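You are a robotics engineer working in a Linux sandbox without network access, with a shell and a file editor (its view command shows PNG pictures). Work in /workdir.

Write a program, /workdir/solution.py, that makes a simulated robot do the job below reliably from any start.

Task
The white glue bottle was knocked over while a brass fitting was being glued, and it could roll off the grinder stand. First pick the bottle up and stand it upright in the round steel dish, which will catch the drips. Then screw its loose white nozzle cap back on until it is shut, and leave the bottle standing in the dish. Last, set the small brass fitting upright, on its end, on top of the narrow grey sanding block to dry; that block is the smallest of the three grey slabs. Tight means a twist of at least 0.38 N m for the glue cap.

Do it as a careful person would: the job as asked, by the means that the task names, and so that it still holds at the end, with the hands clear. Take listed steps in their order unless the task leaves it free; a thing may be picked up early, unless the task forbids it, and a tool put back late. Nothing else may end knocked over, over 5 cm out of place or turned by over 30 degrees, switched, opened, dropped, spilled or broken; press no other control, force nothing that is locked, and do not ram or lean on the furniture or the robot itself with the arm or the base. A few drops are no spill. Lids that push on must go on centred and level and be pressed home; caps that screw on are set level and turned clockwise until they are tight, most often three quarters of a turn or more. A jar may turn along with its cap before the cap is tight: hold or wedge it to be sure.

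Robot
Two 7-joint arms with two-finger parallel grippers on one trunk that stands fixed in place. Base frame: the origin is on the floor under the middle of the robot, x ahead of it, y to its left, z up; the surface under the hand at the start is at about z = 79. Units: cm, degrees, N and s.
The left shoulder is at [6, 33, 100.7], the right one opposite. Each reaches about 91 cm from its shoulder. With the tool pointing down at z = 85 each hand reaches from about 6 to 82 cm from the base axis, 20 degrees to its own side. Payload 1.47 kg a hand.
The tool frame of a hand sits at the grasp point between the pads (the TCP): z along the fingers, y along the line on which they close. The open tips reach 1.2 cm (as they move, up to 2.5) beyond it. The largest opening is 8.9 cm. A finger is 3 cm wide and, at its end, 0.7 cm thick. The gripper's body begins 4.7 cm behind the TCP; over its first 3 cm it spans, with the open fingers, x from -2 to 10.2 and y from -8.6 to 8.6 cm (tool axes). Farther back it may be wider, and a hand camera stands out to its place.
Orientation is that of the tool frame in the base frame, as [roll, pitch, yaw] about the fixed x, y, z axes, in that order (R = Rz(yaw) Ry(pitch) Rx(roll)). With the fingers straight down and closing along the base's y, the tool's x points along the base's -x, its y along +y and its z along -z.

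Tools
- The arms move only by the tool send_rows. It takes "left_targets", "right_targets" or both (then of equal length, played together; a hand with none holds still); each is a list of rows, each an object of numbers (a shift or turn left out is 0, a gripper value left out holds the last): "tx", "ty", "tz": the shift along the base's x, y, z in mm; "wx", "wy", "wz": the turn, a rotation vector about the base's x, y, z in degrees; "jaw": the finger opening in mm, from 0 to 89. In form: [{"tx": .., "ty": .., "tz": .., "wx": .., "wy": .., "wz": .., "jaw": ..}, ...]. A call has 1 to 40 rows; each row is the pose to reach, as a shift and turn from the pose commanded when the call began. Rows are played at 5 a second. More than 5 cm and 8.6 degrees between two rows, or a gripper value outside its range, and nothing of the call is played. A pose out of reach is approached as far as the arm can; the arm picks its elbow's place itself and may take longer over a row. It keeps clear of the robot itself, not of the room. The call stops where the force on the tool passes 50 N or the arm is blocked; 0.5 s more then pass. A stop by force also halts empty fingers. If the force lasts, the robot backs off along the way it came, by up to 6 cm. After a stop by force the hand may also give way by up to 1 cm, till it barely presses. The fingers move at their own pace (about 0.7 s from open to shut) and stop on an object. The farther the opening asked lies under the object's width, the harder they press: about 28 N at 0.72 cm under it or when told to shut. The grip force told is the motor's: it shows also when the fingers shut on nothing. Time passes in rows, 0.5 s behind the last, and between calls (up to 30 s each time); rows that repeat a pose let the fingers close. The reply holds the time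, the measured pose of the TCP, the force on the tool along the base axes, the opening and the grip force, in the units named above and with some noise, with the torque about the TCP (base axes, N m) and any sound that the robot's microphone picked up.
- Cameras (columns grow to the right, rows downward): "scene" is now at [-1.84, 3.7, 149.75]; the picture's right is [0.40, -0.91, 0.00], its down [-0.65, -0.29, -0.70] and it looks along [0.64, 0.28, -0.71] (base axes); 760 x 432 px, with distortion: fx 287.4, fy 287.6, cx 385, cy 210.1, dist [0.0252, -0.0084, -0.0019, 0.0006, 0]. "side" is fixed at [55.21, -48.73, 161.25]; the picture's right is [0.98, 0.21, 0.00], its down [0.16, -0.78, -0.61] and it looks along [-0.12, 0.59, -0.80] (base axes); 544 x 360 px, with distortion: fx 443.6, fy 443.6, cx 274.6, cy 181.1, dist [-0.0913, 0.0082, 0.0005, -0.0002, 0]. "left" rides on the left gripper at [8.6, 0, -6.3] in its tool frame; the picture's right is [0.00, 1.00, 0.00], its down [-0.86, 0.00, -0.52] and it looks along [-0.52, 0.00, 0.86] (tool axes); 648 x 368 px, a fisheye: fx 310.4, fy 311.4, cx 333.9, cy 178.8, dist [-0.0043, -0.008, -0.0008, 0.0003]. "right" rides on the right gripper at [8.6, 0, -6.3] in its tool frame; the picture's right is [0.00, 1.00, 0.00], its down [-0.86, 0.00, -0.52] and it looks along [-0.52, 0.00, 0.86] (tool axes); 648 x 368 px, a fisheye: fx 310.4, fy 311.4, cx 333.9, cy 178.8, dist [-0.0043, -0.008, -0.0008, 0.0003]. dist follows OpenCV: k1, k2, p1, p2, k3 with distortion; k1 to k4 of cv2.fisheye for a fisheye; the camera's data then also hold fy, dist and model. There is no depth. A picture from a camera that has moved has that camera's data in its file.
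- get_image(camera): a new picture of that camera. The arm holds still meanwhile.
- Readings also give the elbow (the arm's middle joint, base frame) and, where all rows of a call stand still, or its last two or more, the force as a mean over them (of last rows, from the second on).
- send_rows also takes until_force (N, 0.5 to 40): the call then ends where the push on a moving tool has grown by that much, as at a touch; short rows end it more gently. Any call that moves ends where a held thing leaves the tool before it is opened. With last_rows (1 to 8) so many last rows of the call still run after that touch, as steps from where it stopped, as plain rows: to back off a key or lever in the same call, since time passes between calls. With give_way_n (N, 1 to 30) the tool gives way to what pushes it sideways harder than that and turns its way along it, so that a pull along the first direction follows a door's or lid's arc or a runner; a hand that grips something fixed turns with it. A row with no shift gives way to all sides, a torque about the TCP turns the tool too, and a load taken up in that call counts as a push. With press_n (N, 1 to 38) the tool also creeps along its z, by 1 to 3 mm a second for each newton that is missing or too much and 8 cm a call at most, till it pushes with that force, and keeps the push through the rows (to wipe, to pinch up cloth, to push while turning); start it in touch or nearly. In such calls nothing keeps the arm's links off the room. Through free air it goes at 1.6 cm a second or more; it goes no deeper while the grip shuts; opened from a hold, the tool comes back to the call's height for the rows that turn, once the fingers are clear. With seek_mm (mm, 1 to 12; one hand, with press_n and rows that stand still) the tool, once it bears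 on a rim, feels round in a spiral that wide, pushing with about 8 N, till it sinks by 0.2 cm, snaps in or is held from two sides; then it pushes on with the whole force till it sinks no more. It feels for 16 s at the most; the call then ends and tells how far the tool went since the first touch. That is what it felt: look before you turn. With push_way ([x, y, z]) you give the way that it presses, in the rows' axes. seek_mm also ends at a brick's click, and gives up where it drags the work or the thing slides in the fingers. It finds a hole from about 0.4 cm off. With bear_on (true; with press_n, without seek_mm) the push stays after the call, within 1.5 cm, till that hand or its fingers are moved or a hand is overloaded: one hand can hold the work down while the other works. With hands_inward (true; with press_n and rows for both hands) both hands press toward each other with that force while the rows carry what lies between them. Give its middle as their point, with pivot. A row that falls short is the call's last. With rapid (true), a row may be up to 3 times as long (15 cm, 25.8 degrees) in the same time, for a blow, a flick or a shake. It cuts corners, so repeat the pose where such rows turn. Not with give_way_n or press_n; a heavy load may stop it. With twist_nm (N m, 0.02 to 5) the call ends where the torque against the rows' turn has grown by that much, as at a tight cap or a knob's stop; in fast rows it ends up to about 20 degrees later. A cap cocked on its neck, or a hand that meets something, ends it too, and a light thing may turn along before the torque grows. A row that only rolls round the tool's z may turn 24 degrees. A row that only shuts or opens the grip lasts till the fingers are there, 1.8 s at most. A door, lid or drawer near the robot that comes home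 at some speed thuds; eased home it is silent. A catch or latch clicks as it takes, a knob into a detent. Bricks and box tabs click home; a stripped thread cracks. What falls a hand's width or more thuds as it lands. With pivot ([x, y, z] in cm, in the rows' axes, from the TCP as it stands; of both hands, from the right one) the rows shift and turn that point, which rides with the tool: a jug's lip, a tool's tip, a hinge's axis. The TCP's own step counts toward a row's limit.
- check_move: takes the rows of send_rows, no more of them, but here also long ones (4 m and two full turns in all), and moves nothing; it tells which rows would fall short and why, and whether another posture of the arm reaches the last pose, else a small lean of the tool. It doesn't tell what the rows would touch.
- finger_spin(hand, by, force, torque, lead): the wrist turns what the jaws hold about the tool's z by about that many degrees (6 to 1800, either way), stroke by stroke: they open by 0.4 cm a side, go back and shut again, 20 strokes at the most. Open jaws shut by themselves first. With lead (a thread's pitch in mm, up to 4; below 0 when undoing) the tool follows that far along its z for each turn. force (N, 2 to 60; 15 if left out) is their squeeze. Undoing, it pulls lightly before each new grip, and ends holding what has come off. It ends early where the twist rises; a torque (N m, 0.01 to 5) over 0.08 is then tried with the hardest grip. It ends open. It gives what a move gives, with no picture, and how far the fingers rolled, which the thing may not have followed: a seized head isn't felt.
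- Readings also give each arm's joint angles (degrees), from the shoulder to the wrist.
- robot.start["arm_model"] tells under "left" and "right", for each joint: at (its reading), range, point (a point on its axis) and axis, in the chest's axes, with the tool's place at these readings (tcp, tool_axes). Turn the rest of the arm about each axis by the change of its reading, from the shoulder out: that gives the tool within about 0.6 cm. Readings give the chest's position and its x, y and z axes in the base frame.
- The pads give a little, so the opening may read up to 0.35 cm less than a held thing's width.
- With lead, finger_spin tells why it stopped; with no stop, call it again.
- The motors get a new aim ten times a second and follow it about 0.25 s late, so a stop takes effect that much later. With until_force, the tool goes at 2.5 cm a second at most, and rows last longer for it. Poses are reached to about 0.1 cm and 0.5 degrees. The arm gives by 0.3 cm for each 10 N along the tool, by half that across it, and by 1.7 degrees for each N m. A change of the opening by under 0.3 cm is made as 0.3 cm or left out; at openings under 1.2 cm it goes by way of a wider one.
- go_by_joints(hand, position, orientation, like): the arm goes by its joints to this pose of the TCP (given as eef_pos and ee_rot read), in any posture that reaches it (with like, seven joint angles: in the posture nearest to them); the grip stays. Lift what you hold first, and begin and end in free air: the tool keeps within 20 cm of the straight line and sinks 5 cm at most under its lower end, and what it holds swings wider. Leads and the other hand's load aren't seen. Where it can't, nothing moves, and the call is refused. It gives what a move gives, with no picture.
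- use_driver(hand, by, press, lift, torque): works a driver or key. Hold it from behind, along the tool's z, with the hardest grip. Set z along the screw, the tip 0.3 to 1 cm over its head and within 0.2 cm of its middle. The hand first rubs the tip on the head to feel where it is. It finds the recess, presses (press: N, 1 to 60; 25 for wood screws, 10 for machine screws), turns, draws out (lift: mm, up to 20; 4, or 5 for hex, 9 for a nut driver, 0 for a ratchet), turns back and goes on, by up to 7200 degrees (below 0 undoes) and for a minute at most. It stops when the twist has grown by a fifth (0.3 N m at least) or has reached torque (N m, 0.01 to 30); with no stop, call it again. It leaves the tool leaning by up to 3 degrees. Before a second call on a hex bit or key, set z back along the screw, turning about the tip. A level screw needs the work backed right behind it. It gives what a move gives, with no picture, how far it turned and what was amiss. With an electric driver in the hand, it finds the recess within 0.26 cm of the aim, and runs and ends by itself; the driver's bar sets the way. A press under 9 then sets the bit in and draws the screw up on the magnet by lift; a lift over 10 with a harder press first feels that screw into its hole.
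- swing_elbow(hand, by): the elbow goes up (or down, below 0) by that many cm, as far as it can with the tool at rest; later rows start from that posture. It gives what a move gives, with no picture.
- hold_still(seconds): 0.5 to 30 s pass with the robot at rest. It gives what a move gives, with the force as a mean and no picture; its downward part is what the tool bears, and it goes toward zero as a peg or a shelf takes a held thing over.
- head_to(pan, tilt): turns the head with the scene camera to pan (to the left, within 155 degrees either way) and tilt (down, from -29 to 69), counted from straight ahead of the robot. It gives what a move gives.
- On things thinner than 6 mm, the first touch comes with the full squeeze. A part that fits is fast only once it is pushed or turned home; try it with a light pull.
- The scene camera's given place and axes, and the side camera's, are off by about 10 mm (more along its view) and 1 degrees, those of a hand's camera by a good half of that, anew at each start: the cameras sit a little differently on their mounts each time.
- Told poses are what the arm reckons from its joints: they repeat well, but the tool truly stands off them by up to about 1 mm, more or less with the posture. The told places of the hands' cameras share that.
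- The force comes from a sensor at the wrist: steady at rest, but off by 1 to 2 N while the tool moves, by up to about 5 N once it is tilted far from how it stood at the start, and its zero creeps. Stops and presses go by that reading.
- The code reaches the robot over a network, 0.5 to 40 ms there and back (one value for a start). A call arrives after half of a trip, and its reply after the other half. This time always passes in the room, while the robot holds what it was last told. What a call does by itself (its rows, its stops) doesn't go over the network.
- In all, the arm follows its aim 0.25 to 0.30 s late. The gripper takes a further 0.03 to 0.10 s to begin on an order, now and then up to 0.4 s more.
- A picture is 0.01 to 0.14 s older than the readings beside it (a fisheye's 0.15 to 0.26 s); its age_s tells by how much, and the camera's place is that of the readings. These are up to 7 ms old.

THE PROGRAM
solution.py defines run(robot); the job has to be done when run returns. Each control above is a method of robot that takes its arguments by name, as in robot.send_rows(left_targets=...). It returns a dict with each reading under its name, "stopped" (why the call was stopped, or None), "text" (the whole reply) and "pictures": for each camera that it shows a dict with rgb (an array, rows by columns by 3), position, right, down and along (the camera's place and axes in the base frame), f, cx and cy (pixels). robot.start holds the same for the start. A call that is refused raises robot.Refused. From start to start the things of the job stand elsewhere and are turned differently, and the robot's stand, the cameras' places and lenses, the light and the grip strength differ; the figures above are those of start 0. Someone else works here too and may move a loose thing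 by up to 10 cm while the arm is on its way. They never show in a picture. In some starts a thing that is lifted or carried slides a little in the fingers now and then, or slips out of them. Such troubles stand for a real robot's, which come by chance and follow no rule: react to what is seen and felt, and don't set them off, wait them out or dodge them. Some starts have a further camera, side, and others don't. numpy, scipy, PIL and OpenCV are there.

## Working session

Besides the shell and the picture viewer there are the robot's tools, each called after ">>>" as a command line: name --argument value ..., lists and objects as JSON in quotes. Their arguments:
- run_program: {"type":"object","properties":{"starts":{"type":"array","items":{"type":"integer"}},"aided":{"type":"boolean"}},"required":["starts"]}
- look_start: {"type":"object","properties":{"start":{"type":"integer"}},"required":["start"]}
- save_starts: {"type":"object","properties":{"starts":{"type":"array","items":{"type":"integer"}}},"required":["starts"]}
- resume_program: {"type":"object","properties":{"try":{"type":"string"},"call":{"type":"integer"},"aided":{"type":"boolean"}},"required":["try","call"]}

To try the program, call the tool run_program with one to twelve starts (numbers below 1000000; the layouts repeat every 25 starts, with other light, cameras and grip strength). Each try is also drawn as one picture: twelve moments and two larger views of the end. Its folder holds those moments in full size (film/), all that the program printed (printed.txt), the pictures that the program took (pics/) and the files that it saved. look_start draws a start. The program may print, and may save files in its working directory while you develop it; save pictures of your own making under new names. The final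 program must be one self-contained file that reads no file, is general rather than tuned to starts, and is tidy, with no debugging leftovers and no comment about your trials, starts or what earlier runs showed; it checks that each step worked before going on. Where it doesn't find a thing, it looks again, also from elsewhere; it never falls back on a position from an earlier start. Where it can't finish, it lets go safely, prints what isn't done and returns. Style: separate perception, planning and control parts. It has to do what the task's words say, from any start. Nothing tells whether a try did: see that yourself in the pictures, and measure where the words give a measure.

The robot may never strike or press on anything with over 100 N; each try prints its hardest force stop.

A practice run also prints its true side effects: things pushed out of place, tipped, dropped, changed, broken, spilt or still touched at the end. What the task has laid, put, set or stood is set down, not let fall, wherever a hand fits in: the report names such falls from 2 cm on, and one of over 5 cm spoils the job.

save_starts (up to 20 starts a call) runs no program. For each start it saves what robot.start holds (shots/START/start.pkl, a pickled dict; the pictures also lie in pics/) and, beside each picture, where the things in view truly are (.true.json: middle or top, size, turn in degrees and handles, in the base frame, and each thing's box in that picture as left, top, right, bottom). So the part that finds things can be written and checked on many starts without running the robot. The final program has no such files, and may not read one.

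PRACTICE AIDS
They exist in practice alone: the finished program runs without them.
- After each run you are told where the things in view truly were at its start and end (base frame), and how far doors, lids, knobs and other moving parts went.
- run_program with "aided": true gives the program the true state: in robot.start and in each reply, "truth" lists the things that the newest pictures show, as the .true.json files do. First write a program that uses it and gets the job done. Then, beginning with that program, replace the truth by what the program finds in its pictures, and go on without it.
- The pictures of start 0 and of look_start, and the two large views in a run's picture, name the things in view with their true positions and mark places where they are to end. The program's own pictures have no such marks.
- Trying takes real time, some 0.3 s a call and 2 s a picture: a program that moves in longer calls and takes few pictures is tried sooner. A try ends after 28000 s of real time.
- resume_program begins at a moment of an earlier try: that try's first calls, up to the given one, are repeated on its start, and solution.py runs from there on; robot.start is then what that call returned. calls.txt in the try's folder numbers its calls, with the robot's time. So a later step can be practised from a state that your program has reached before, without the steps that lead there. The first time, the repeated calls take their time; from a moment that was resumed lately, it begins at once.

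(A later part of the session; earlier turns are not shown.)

```bash
cd /workdir && cat build.sh && ls src dev && wc -l src/*.py solution.py && md5sum solution.py && diff -r src dev/src_v7 | head -400
```

```text
#!/bin/sh
# build.sh [dev ATTEMPTS [RUN CALL]]: concatenates src/*.py (plus dev hooks) into solution.py
cd /workdir; cat src/*.py > solution.py
if [ "$1" = dev ]; then cat dev/tail.py >> solution.py; echo "ATTEMPTS=${2:-2}; RESUME='$3 $4'.split(); DROP='$DROP'.split()" >> solution.py; fi
python3 -m py_compile solution.py
dev:
__pycache__
cache_031_start633327_0.pkl
cache_031_start633327_37.pkl
cache_039_start46903_35.pkl
cache_039_start68107_35.pkl
common.py
crop.py
drops.py
ed.py
lib.py
logs.sh
lying.py
m.py
mont.py
nook.py
probe.py
slides.py
src_v1
src_v3
src_v4
src_v5
src_v6
src_v7
summ.py
t1.py
t2.py
t3.py
t4.py
t5.py
t6.py
tail.py
vis.py

src:
1a_models.py
1b_shapes.py
1c_things.py
2a_views.py
2b_find.py
2c_scene.py
3_planning.py
4_control.py
5_job.py
   215 src/1a_models.py
    70 src/1b_shapes.py
    39 src/1c_things.py
   196 src/2a_views.py
   231 src/2b_find.py
   127 src/2c_scene.py
   428 src/3_planning.py
   124 src/4_control.py
   415 src/5_job.py
  1845 solution.py
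  3690 total
a0a9372f3015d074ff9732a4206553b2  solution.py
diff -r src/1a_models.py dev/src_v7/1a_models.py
38,41d37
< class NoGrip(Setback):
<     """No hand can grip a thing, as it lies, in the way that is needed."""
< 
< 
diff -r src/2b_find.py dev/src_v7/2b_find.py
77,106d76
< def fit_silhouette(guess, views, hidden):
<     """Shift and turn the lying fitting until it covers the brass in the views.
<     Its edges alone, with their threads and glints, don't tell which way it points."""
<     centre, sights, brass = FITTING.centre(guess), [], []
<     square = Grid((-3, -3), (3, 3), 0.15).points(0).reshape(-1, 3)
<     for view in views:
<         patch = centre + square @ rotation(swing(Z, unit(centre - view.pose.p))).T
<         patch = patch[view.sees(patch) & ~hidden(view, patch)]
<         if len(patch):
<             cue = sample(colour_cue(FITTING, view), view.project(patch)[None])[0]
<             brass.append(np.interp(cue - np.median(cue), (0.4 * FITTING.contrast, 1.1 * FITTING.contrast), (0, 1)))
<             sights.append(patch + np.linspace(-1.8, 1.8, 10)[:, None, None] * unit(patch - view.pose.p))
<     if not sights:
<         return guess
<     sights, brass = np.hstack(sights), np.hstack(brass)
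< 
<     def moved(change):
<         return guess.turned(((45 * change[2] + 90) % 180 - 90) * Z, centre).shifted(np.r_[change[:2], 0])
< 
<     def misfit(change):
<         gaps = FITTING.shape.distance(moved(change).inverse()(sights)).min(0)
<         return np.interp(gaps, (-0.15, 0.15), (1, 0)) - brass
< 
<     def slopes(change):
<         return np.transpose([5 * (misfit(change + step) - misfit(change - step)) for step in 0.1 * np.eye(3)])
< 
<     fits = [least_squares(misfit, [0, 0, turn], slopes, method="lm", max_nfev=8) for turn in range(4)]
<     return moved(min(fits, key=lambda fit: fit.cost).x)
< 
< 
112,113d81
<     if thing is FITTING and guess.tilt > 45:
<         guess, doubt = fit_silhouette(guess, views[:3], hidden), 0.05
124,131d91
< def with_its_top(fitting, released):
<     """The fitting's ends look alike. If it lies, its top is taken to be the end that points as it did
<     when it was `released` from the fingers or, if it has toppled since, away from there."""
<     centre = FITTING.centre(fitting)
<     expected = released.axis + released.axis[2] * unit((centre - FITTING.centre(released)) * (X + Y))
<     return fitting.turned(180 * Z, centre) if fitting.axis @ expected < 0 else fitting
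< 
< 
208c168
<             for turn in (0, 180) if tilt and thing is not FITTING else (0,):
---
>             for turn in (0, 180) if tilt else (0,):
diff -r src/2c_scene.py dev/src_v7/2c_scene.py
6,7c6,7
<     def __init__(self, released):
<         self.poses, self.released = {}, released
---
>     def __init__(self):
>         self.poses = {}
79,81d78
<     def note(self, thing, pose):
<         self.poses[thing] = with_its_top(pose, self.released.get(thing, pose)) if thing is FITTING else pose
< 
91,92c88
<             found = [*found, *(refits(thing, earlier[thing], views, hidden) if thing in earlier else ())]
<             pose = best_of(found, least=0.35 if thing is FITTING else 0.5)   # little else has the colour of brass
---
>             pose = best_of([*found, *(refits(thing, earlier[thing], views, hidden) if thing in earlier else ())])
94c90
<                 self.note(thing, pose)
---
>                 self.poses[thing] = pose
110c106
<             self.note(thing, pose)
---
>             self.poses[thing] = pose
diff -r src/3_planning.py dev/src_v7/3_planning.py
84a85,86
>         if thing is FITTING and not end_to_end and held.axis[2] > 0:   # either end can be its top
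>             held = held.turned(180 * Y, centre)
179,180c181,186
<             yaw = bearing(np.sign(lean) * pose.axis)
<             yield grasp_pose(thing, pose, height, yaw, lean - np.sign(lean) * pose.tilt), opening, cost
---
>             for end in (0, 180) if thing is FITTING else (0,):
>                 yaw = bearing(np.sign(lean) * pose.axis) + end
>                 yield grasp_pose(thing, pose, height, yaw, lean - np.sign(lean) * pose.tilt), opening, cost
>     if lies and thing is FITTING:
>         for side, lean in itertools.product((90, -90), (0, 20, -20, 35, -35)):   # by its ends
>             yield grasp_pose(thing, pose, heights[0], bearing(pose.axis) + side, lean), opening, 1.0
diff -r src/4_control.py dev/src_v7/4_control.py
14d13
<         self.released = {}   # the pose in which each thing last left the fingers
51,55d49
<     def end_grip(self, hand):
<         grip, self.grips[hand] = self.grips[hand], None
<         if grip:
<             self.released[grip.thing] = self.tool(hand) @ grip.pose
< 
59c53
<                 self.end_grip(hand)
---
>                 self.grips[hand] = None
115c109
<         self.end_grip(hand)
---
>         self.grips[hand] = None
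diff -r src/5_job.py dev/src_v7/5_job.py
11c11
<         self.scene = Scene(self.rig.released)
---
>         self.scene = Scene()
132c132
<         raise NoWay("there is no clear way to a grip") if grasps else NoGrip("there is no room for a grip")
---
>         raise NoWay("there is no clear way to a grip")
208,217c208,216
<         for _ in range(5):
<             with suppress(NoGrip):   # from close by it may turn out to lie otherwise
<                 if plan():
<                     return self.pick_up(thing, plan)
<                 upright = places_on(thing, table_spots(self.scene, thing), (0, 24) if thing is CAP else (0,))
<                 if self.planner.carries(thing, upright):
<                     self.move_on_table(thing, upright, grasp_choices)
<                 else:
<                     self.move_on_table(thing, self.planner.handy_places(thing), rough_grasp_choices)
<         raise Setback(f"there is no room to grip the {thing.name}")
---
>         for _ in range(3):
>             if plan():
>                 break
>             upright = places_on(thing, table_spots(self.scene, thing), (0, 24) if thing is CAP else (0,))
>             if self.planner.carries(thing, upright):
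>                 self.move_on_table(thing, upright, grasp_choices)
>             else:
>                 self.move_on_table(thing, self.planner.handy_places(thing), rough_grasp_choices)
>         return self.pick_up(thing, plan)
```

```bash
cd /workdir && cat src/1a_models.py src/1b_shapes.py src/1c_things.py src/2a_views.py
```

```text
"""Stand the glue bottle in the dish, screw its cap on, and set the brass fitting on the sanding block.

The file has five parts: models, perception, planning, control, and the job that joins them.
Lengths are in cm, angles in degrees, forces in N, and places in the robot's base frame.
"""
import itertools
from contextlib import suppress
from dataclasses import dataclass, replace
from functools import lru_cache

import cv2
import numpy as np
from scipy import ndimage
from scipy.optimize import least_squares
from scipy.spatial.distance import cdist
from scipy.spatial.transform import Rotation

# ======================================================================================
# Models: geometry, the things of the job, and the robot
# ======================================================================================

X, Y, Z = np.eye(3)
TOOL_DOWN = np.diag([-1.0, 1.0, -1.0])
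SIDE = {"left": 1, "right": -1}
OTHER = {"left": "right", "right": "left"}
TABLE_Z = 79.0
FULL_OPENING = 8.9


class Setback(Exception):
    """A step did not work; the job looks again and tries anew."""


class NoWay(Setback):
    """There is no clear way for an arm to where it should go."""


class NoGrip(Setback):
    """No hand can grip a thing, as it lies, in the way that is needed."""


def length(vectors):
    return np.linalg.norm(vectors, axis=-1)


def unit(vectors):
    return vectors / (length(vectors)[..., None] + 1e-12)


def rotation(rotvec):
    return cv2.Rodrigues(np.radians(np.asarray(rotvec, float)))[0]


def rotation_vector(matrix):
    return Rotation.from_matrix(matrix).as_rotvec(degrees=True)


def angle_between(a, b):
    return np.degrees(np.arctan2(length(np.cross(a, b)), a @ b))


def swing(a, b):
    """The smallest rotation vector that takes direction a to direction b."""
    axis = np.cross(a, b)
    return (unit(axis) if length(axis) > 1e-9 else X) * angle_between(a, b)


def wrapped(angle):
    return (angle + 180) % 360 - 180


def heading(yaw):
    return rotation(yaw * Z) @ X


def bearing(vector):
    return np.degrees(np.arctan2(vector[1], vector[0]))


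def tool_axes(yaw, lean=0.0):
    """Fingers down, camera on the side opposite to `yaw`; `lean` swings the fingertips toward `yaw`."""
    return rotation(yaw * Z) @ rotation(-lean * Y) @ TOOL_DOWN


class Pose:
    """A place `p` with axes `R`. Calling it maps points from its own frame to the outer one."""

    def __init__(self, p, R=np.eye(3)):
        self.p = np.array(p, float)
        self.R = R

    def __call__(self, points):
        return self.p + np.asarray(points, float) @ self.R.T

    def __matmul__(self, other):
        return Pose(self(other.p), self.R @ other.R)

    @property
    def axis(self):
        return self.R[:, 2]

    @property
    def tilt(self):
        return angle_between(self.axis, Z)

    def inverse(self):
        return Pose(-self.p @ self.R, self.R.T)

    def shifted(self, shift):
        return Pose(self.p + shift, self.R)

    def backed(self, distance):
        return self.shifted(-distance * self.axis)

    def turned(self, rotvec, about):
        turn = rotation(rotvec)
        return Pose(about + turn @ (self.p - about), turn @ self.R)


def turn_between(a, b):
    """The angle by which two poses are turned against each other."""
    return length(rotation_vector(a.R @ b.R.T))


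def capsule(a, b, radius):
    """A row of spheres (x, y, z, r) from a to b."""
    a, b = np.asarray(a, float), np.asarray(b, float)
    count = int(np.ceil(length(b - a) / radius)) + 1
    return np.c_[np.linspace(a, b, count), np.full(count, radius)]


def placed(spheres, pose):
    return np.c_[pose(spheres[:, :3]), spheres[:, 3]]


def sphere_distance(points, spheres):
    """How far each point lies outside the nearest of the spheres."""
    return (cdist(points.reshape(-1, 3), spheres[:, :3]) - spheres[:, 3]).min(1).reshape(points.shape[:-1])


def finger_reach(opening):
    """How far the fingertips stand out beyond the TCP."""
    return np.interp(opening, [2.0, 4.0, 6.0, FULL_OPENING], [2.5, 2.35, 2.05, 1.2])


@lru_cache(maxsize=64)
def gripper_spheres(opening):
    """The gripper with its camera as spheres in the tool frame."""
    tip = finger_reach(opening)
    parts = [capsule([0, 0, -10], [0, 0, -16], 4.2), capsule([5, 0, -12], [7.5, 0, -10], 2.2)]
    for side in (-1, 1):
        pad = side * (opening / 2 + 0.5)
        parts += [capsule([x, pad, tip - 0.55], [x, pad + side * 0.2, tip - 4.5], 0.6) for x in (-1, 1)]
        parts += [capsule([0, pad + side * 1.0, tip - 5.5], [0, pad + side * 2.0, tip - 7.5], 1.7),
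                  capsule([0, pad + side * 1.5, tip - 8.0], [0, side * 4.0, -10.5], 2.0),
                  [[0, side * 2.0, -9.5, 3.8], [-4.5, side * 1.3, -10.5, 2.9], [9.0, side * 0.8, -7.2, 2.7]]]
    return np.vstack(parts)


class Arm:
    """Kinematics of one arm, from the model that the robot gives."""

    def __init__(self, start, hand):
        model = start["arm_model"][hand]
        chest = Pose(start["chest position"], np.array(start["chest axes"]).T)
        self.zero = np.array(model["at"])
        self.limits = np.array(model["range"]).T + [[3], [-3]]
        self.points = chest(model["point"])
        self.axes = unit(np.array(model["axis"]) @ chest.R.T)
        self.tool = chest @ Pose(model["tcp"], np.array(model["tool_axes"]).T)

    def forward(self, joints):
        """The tool's pose, with a point on each joint's axis and those axes."""
        R, shift, points, axes = np.eye(3), np.zeros(3), [], []
        for point, axis, change in zip(self.points, self.axes, joints - self.zero):
            points.append(R @ point + shift)
            axes.append(R @ axis)
            R = R @ rotation(axis * change)
            shift = points[-1] - R @ point
        return Pose(shift, R) @ self.tool, np.array(points), np.array(axes)

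    def rolled(self, joints, goal):
        """The joints with the last one set so that the tool is spun about its own axis like `goal`."""
        tool, _, axes = self.forward(joints)
        aligned = rotation(swing(tool.axis, goal.axis)) @ tool.R
        roll = bearing(aligned.T @ goal.R[:, 0]) * np.sign(axes[6] @ tool.axis)
        return np.r_[joints[:6], wrapped(joints[6] + roll)]

    def solve(self, goal, joints, rounds=8, any_roll=False):
        """The joints nearest to the given ones that reach `goal`, or None.
        With `any_roll` the last joint may go round the other way."""
        for _ in range(rounds):
            tool, points, axes = self.forward(joints)
            miss = np.r_[goal.p - tool.p, 20 * cv2.Rodrigues(goal.R @ tool.R.T)[0].ravel()]
            if length(miss) < 0.1:
                return joints
            jacobian = np.vstack([np.cross(axes, tool.p - points).T, 20 * axes.T])
            step = jacobian.T @ np.linalg.solve(jacobian @ jacobian.T + np.eye(6), miss)
            joints = joints + np.degrees(step) * min(1, 0.4 / np.abs(step).max())
            roll = wrapped(joints[6])
            joints = joints.clip(*self.limits)
            if any_roll:
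                joints[6] = roll
        return None

    def link_spheres(self, joints):
        """The arm from above the elbow to the flange as spheres."""
        tool, points, axes = self.forward(joints)
        shoulder, elbow, wrist = points[0], points[3], points[4]
        bend = wrist - axes[4] * ((wrist - elbow) @ axes[4])
        return np.vstack([capsule((shoulder + elbow) / 2, elbow, 7.0), capsule(bend, wrist, 5.5),
                          capsule(wrist - 2.5 * axes[5], wrist + 2.5 * axes[5], 5.0),
                          capsule(tool([0, 0, -25]), tool([0, 0, -18]), 4.6)])


class RoundShape:
    """A solid of revolution about its own z. `profile` lists (radius, height) from the foot up."""

    CELL = 0.05

    def __init__(self, profile):
        profile = np.array(profile, float)
        self.corners = np.vstack([[0, profile[0, 1]], profile, [0, profile[-1, 1]]])
        self.normals = unit(np.diff(self.corners, axis=0))[:, ::-1] * [1, -1]
        self.radius, self.height = profile.max(0)
        self.middle = np.array([0, 0, self.height / 2])
        section = np.zeros(np.rint(profile.max(0) / self.CELL).astype(int)[::-1] + 1, np.uint8)
        cv2.fillPoly(section, [np.rint(self.corners / self.CELL).astype(np.int32)], 1)
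        section = np.pad(section, ((1, 1), (0, 1))) > 0
        self.field = self.CELL * (ndimage.distance_transform_edt(~section) - ndimage.distance_transform_edt(section))
        rings = np.vstack([np.linspace(a, b, int(length(b - a) / 2) + 1, endpoint=False)
                           for a, b in zip(self.corners[1:], self.corners[2:])])
        self.surface = np.array([r * heading(yaw) + h * Z for r, h in rings for yaw in range(0, 360, 30)])

    def distance(self, points):
        """How far points, in the shape's own frame, lie outside it (below 0: inside)."""
        cells = np.stack([points[..., 2] / self.CELL + 1, length(points[..., :2]) / self.CELL], -1)
        nearest = np.rint(cells).astype(int).clip(0, np.array(self.field.shape) - 1)
        return self.field[nearest[..., 0], nearest[..., 1]] + self.CELL * length(cells - nearest)

    def outline(self, eye, spacing):
        """Points of the edges that are seen from `eye`, with the directions of those edges."""
        points, directions = [], []
        for (r, h), below, above in zip(self.corners[1:-1], self.normals, self.normals[1:]):
            angles = np.linspace(0, 2 * np.pi, int(2 * np.pi * r / spacing) + 2)[:-1]
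            out = np.c_[np.cos(angles), np.sin(angles), 0 * angles]
            first, second = (n[0] * (out @ eye - r) + n[1] * (eye[2] - h) > 0 for n in (below, above))
            edge = (first != second) | (first & second & (below @ above < 0.5))
            points.append(r * out[edge] + h * Z)
            directions.append(np.cross(Z, out[edge]))
        for low, high, normal in zip(self.corners, self.corners[1:], self.normals):
            cosine = (normal @ low - normal[1] * eye[2]) / (normal[0] * length(eye[:2]) + 1e-9)
            count = int(round(length(high - low) / spacing))
            if abs(cosine) < 1 and count:
                steps = low + (np.arange(count)[:, None] + 0.5) / count * (high - low)
                for side in (-1, 1):
                    plane = np.array([heading(bearing(eye) + side * np.degrees(np.arccos(cosine))), Z])
                    points.append(steps @ plane)
                    directions.append(np.tile(unit(high - low) @ plane, (count, 1)))
        points, directions = np.vstack(points), np.vstack(directions)
        sight = points + np.geomspace(0.4, self.height + self.radius, 20)[:, None, None] * unit(eye - points)
        seen = self.distance(sight).min(0) > -0.08
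        return points[seen], directions[seen]


class SlabShape:
    """A box that lies on its own x-y plane."""

    def __init__(self, size):
        self.size = np.array(size, float)
        self.radius, self.height = length(self.size[:2]) / 2, self.size[2]
        self.middle = np.array([0, 0, self.height / 2])
        self.surface = self.middle + self.size * list(itertools.product((-0.5, 0.5), repeat=3))

    def distance(self, points):
        beyond = np.abs(points - self.middle) - self.size / 2
        return length(beyond.clip(0)) + np.minimum(beyond.max(-1), 0)

    def outline(self, eye, spacing):
        """Points along the rim of the top face, with the rim's directions."""
        corners = self.size * [[0.5, 0.5, 1], [-0.5, 0.5, 1], [-0.5, -0.5, 1], [0.5, -0.5, 1]]
        sides = [np.linspace(a, b, int(length(b - a) / spacing))[1:-1] for a, b in zip(corners, np.roll(corners, 1, 0))]
        return np.vstack(sides), np.vstack([np.tile(unit(side[-1] - side[0]), (len(side), 1)) for side in sides])


@dataclass(frozen=True)
class Thing:
    name: str
    shape: object
    rests: tuple        # for each way it can lie: its tilt, and the height at which it is best seen
    colour: tuple       # weights of log RGB that make it stand out; None if only its edges do
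    contrast: float     # by how much it then stands out at least
    width: float = 0.0  # between the fingers

    def resting(self, tilt, yaw, spot):
        """Its pose with its middle over `spot` and its lowest point at the height of that spot."""
        R = rotation(yaw * Z) @ rotation(tilt * Y)
        return Pose(spot - (R @ self.shape.middle) * [1, 1, 0] - (self.shape.surface @ R[2]).min() * Z, R)

    def centre(self, pose):
        return pose(self.shape.middle)

    def is_near(self, a, b):
        shift, turn = length(self.centre(a) - self.centre(b)), angle_between(a.axis, b.axis)
        return shift < 0.8 and turn < 1 + 50 / self.shape.height

    def lowest(self, pose):
        return pose(self.shape.surface)[:, 2].min()


WHITE, BRASS, GREY = (0, 0, 1), (-1, 2, -1), (-1, 0, 1)
DISH_FLOOR = 1.4
BOTTLE = Thing("glue bottle", RoundShape([(3.55, 0), (3.62, 13.1), (1.55, 15.95), (1.55, 16.6)]),
               rests=((90, 3.6), (0, 9.0)), colour=WHITE, contrast=0.4, width=7.15)
CAP = Thing("glue cap", RoundShape([(1.8, 0), (1.8, 1.6), (0.55, 1.65), (0.3, 4.2)]),
            rests=((0, 1.5), (90, 1.8), (120, 1.7)), colour=WHITE, contrast=0.35, width=3.6)
FITTING = Thing("brass fitting", RoundShape([(1.05, 0), (1.05, 1.2), (1.3, 1.2), (1.3, 2.0), (1.05, 2.0),
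                                             (1.05, 3.2), (0.65, 3.2), (0.65, 0.1)]),
                rests=((0, 1.6), (90, 1.25)), colour=BRASS, contrast=0.2, width=2.5)
DISH = Thing("steel dish", RoundShape([(4.2, 0), (6.0, 4.2), (5.7, 4.2), (4.95, DISH_FLOOR)]),
             rests=((0, 4.1),), colour=None, contrast=0.1)
BLOCK = Thing("sanding block", SlabShape((19.7, 8.0, 4.0)), rests=((0, 3.9),), colour=GREY, contrast=0.2)


# ======================================================================================
# Perception: cameras, the relief of the bench, and finding the things
# ======================================================================================

class View:
    """One picture of a hand camera, with the means to go between pixels and places."""

    def __init__(self, hand, picture, tool, opening, mount, other_arm):
        axes = np.array([picture[name] for name in ("right", "down", "along")]).T
        self.hand = hand
        self.tool = tool
        self.other_arm = other_arm
        self.told = Pose(picture["position"], Rotation.from_matrix(axes).as_matrix())
        self.focal = np.array([picture["f"], picture["fy"]])
        self.centre = np.array([picture["cx"], picture["cy"]])
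        self.lens = np.r_[picture["dist"][::-1], 1.0]
        self.rgb = np.ascontiguousarray(picture["rgb"], np.uint8)
        self.smooth = cv2.GaussianBlur(self.rgb.astype(np.float32), (0, 0), 0.7)
        self.remount(mount)
        self.clear = (length(self.pixels() - self.centre) < 1.02 * self.focal[0]).astype(np.uint8)
        self.hide_fingers(opening)

    def remount(self, mount):
        """Correct the told camera pose by `mount`: a turn and a shift in the camera's own axes."""
        self.pose = self.told @ Pose(mount[3:], rotation(mount[:3]))

    def pixels(self):
        return np.indices(self.rgb.shape[:2])[::-1].transpose(1, 2, 0)

    def project(self, points):
        local = (points - self.pose.p) @ self.pose.R
        radius = length(local[..., :2]) + 1e-9
        angle = np.arctan2(radius, local[..., 2])
        bent = angle * np.polyval(self.lens, np.minimum(angle, 1.3) ** 2)
        return local[..., :2] * (bent / radius)[..., None] * self.focal + self.centre

    def own_rays(self, pixels):
        """Directions of pixels in the camera's own axes."""
        offset = (pixels - self.centre) / self.focal
        angle = bent = length(offset)
        for _ in range(5):
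            angle = bent / np.polyval(self.lens, angle ** 2)
        return np.concatenate([unit(offset) * np.sin(angle)[..., None], np.cos(angle)[..., None]], -1)

    def sees(self, points):
        """Which of the points fall on the unhidden part of the picture."""
        column, row = np.moveaxis(np.rint(self.project(points)).astype(int), -1, 0)
        rows, columns = self.clear.shape
        inside = (row >= 0) & (row < rows) & (column >= 0) & (column < columns)
        return inside & (self.clear[row * inside, column * inside] > 0)

    def hide_fingers(self, opening):
        tip = finger_reach(opening)
        for side in (-1, 1):
            for inner, outer, far, near in ((-0.1, 1.3, 0.2, -3), (-0.1, 1.8, -2.2, -6), (-0.7, 2.6, -4.6, -8)):
                across = side * (opening / 2 + np.array([inner, outer]))
                box = self.tool(list(itertools.product((-1.7, 1.7), across, (tip + far, tip + near))))
                cv2.fillConvexPoly(self.clear, cv2.convexHull(np.rint(self.project(box)).astype(np.int32)), 0)


def sample(image, pixels, mode=cv2.INTER_LINEAR):
    return cv2.remap(image, pixels.astype(np.float32), None, mode)


def calibrate(views):
    """The mount error of one camera: features must meet in space, most of them on the table."""
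    sift = cv2.SIFT_create(contrastThreshold=0.015)
    features = []
    for view in views:
        mask = cv2.erode(view.clear, np.ones((11, 11), np.uint8))
        points, marks = sift.detectAndCompute(cv2.cvtColor(view.rgb, cv2.COLOR_RGB2GRAY), mask)
        if len(points) > 20:
            features.append((view, view.own_rays(np.array([point.pt for point in points]) - 0.25), marks))
    matches = []
    for (a, rays_a, marks_a), (b, rays_b, marks_b) in itertools.combinations(features, 2):
        pairs = np.array([(best.queryIdx, best.trainIdx) for best, second
                          in cv2.BFMatcher().knnMatch(marks_a, marks_b, 2) if best.distance < 0.7 * second.distance])
        if len(pairs) > 8 and length(a.told.p - b.told.p) > 3:
            matches.append((a, rays_a[pairs[:, 0]], b, rays_b[pairs[:, 1]]))

    def misfit(mount, table_weight):
        for view in views:
            view.remount(mount)
        terms = [0.7 * mount]
        for a, rays_a, b, rays_b in matches:
            rays_a, rays_b = rays_a @ a.pose.R.T, rays_b @ b.pose.R.T
            plane_a, plane_b = (np.cross(b.pose.p - a.pose.p, rays) for rays in (rays_a, rays_b))
            across = np.cross(rays_a, rays_b)
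            distance = (plane_b * across).sum(1) / (across ** 2).sum(1)
            terms += [a.focal[0] * (plane_a * rays_b).sum(1) / np.hypot(length(plane_a), length(plane_b)),
                      table_weight * (a.pose.p[2] + distance * rays_a[:, 2] - TABLE_Z)]
        return np.concatenate(terms)

    mount = np.zeros(6)
    for scale, table_weight in ((3.0, 0), (1.0, 0), (0.4, 2)):
        mount = least_squares(misfit, mount, args=(table_weight,), loss="cauchy", f_scale=scale, max_nfev=40).x
    for view in views:
        view.remount(mount)
    return mount


def stereo_ranges(view, partner, rays):
    """The distance along each of the view's rays, by matching within the planes that hold both cameras."""
    per_radian, disparities = 300, 160
    base = partner.pose.p - view.pose.p
    normal = unit(np.cross(view.pose.axis, base))
    axes = np.array([unit(base), normal, np.cross(unit(base), normal)])
    local = rays @ axes.T
    along, around = np.arcsin(local[..., 0].clip(-1, 1)), np.arctan2(local[..., 1], local[..., 2])
    origin = np.array([along.min() - disparities / per_radian, around.min()])
    a, b = np.meshgrid(np.arange(origin[0], along.max(), 1 / per_radian),
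                       np.arange(origin[1], around.max(), 1 / per_radian))
    directions = np.dstack([np.sin(a), np.cos(a) * np.sin(b), np.cos(a) * np.cos(b)]) @ axes
    images, clear = [], []
    for each in (view, partner):
        pixels = each.project(each.pose.p + directions)
        images.append(sample((255 * (each.smooth / 255) ** 0.7).astype(np.uint8), pixels))
        clear.append(sample(each.clear, pixels, cv2.INTER_NEAREST) > 0)
    matcher = cv2.StereoSGBM_create(0, disparities, 3, P1=150, P2=1200, disp12MaxDiff=1, uniquenessRatio=10,
                                    speckleWindowSize=120, speckleRange=2, preFilterCap=31,
                                    mode=cv2.STEREO_SGBM_MODE_HH4)
    bands = zip(*(np.array_split(image, len(image) // 400 + 1) for image in images))   # to save memory
    shift = np.vstack([matcher.compute(*pair) for pair in bands]).astype(np.float32) / 16
    source = (np.arange(shift.shape[1]) - shift).clip(0, shift.shape[1] - 1).astype(int)
    shift[~clear[0] | ~np.take_along_axis(clear[1], source, 1)] = 0
    parallax = sample(shift, (np.dstack([along, around]) - origin) * per_radian, cv2.INTER_NEAREST) / per_radian
    return np.where(parallax > 0.01, length(base) * np.cos(along - parallax) / np.sin(parallax.clip(0.01)), np.nan)


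class Grid:
    """Square cells over a level rectangle."""

    def __init__(self, low, high, step):
        self.low, self.step = np.array(low, float), step
        self.shape = tuple(np.rint((np.array(high) - self.low) / step).astype(int) + 1)
        self.xy = self.low + step * np.indices(self.shape).transpose(1, 2, 0)

    def points(self, z):
        return np.dstack([self.xy, np.broadcast_to(z, self.shape)])

    def cells(self, points):
        cells = np.rint((points[..., :2] - self.low) / self.step).astype(int).clip(0, np.array(self.shape) - 1)
        return cells[..., 0], cells[..., 1]


BENCH = Grid((24, -66), (100, 60), 0.5)
WORK_AREA = Grid((24, -50), (88, 46), 0.25)


def measure_relief(views):
    """The height of the topmost surface over each cell of BENCH; NaN where nothing was seen."""
    def remoteness(a, b):
        apart = length(a.pose.p - b.pose.p)
        return apart + 15 * length(a.pose.axis - b.pose.axis) + 100 * (apart < 3)

    scans, cloud = [], []
    low, high = [*BENCH.low, TABLE_Z - 1], [*BENCH.xy[-1, -1], 130]
    for view in views:
        rays = view.own_rays(view.pixels()) @ view.pose.R.T
        for partner in sorted(views, key=lambda other: remoteness(view, other))[:2]:
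            if remoteness(view, partner) < 20:
                ranges = stereo_ranges(view, partner, rays).astype(np.float32)
                scans.append((view, ranges))
                points = (view.pose.p + rays * ranges[..., None])[::2, ::2].reshape(-1, 3)
                cloud.append(points[((points > low) & (points < high)).all(1)])
    cloud = np.concatenate(cloud)
    cloud = cloud[np.unique(np.floor(cloud / 0.4) @ [1, 1e3, 1e6], return_index=True)[1]]
    support, conflict = np.zeros((2, len(cloud)))
    for view, ranges in scans:
        seen = view.sees(cloud)
        column, row = np.rint(view.project(cloud[seen])).astype(int).T
        beyond = ranges[row, column] - length(cloud[seen] - view.pose.p)
        support[seen] += np.abs(beyond) < 0.6
        conflict[seen] += beyond > 1.5
    cloud = cloud[(support >= 3) & (support > conflict)]
    relief = np.full(BENCH.shape, np.nan)
    np.fmax.at(relief, BENCH.cells(cloud), cloud[:, 2])
    return relief


def without(relief, surface):
    """The relief with the thing that has these surface points taken out of it."""
    footprint = np.zeros(BENCH.shape, np.uint8)
    cv2.fillConvexPoly(footprint, cv2.convexHull(np.int32(BENCH.cells(surface))[::-1].T.copy()), 1)
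    near = ndimage.distance_transform_edt(footprint == 0) * BENCH.step < 1.6
    return np.where(near & ~(relief > surface[:, 2].max() + 1.6), TABLE_Z, relief)


def tidied(relief):
    """The relief with unseen cells filled from their neighbours, and without stray specks."""
    nearest_seen = ndimage.distance_transform_edt(np.isnan(relief), return_distances=False, return_indices=True)
    relief = relief[tuple(nearest_seen)]
    relief = np.minimum(relief, ndimage.rank_filter(relief, -4, size=5))
    return np.where(relief < TABLE_Z + 6, ndimage.grey_opening(relief, 4), relief)
```

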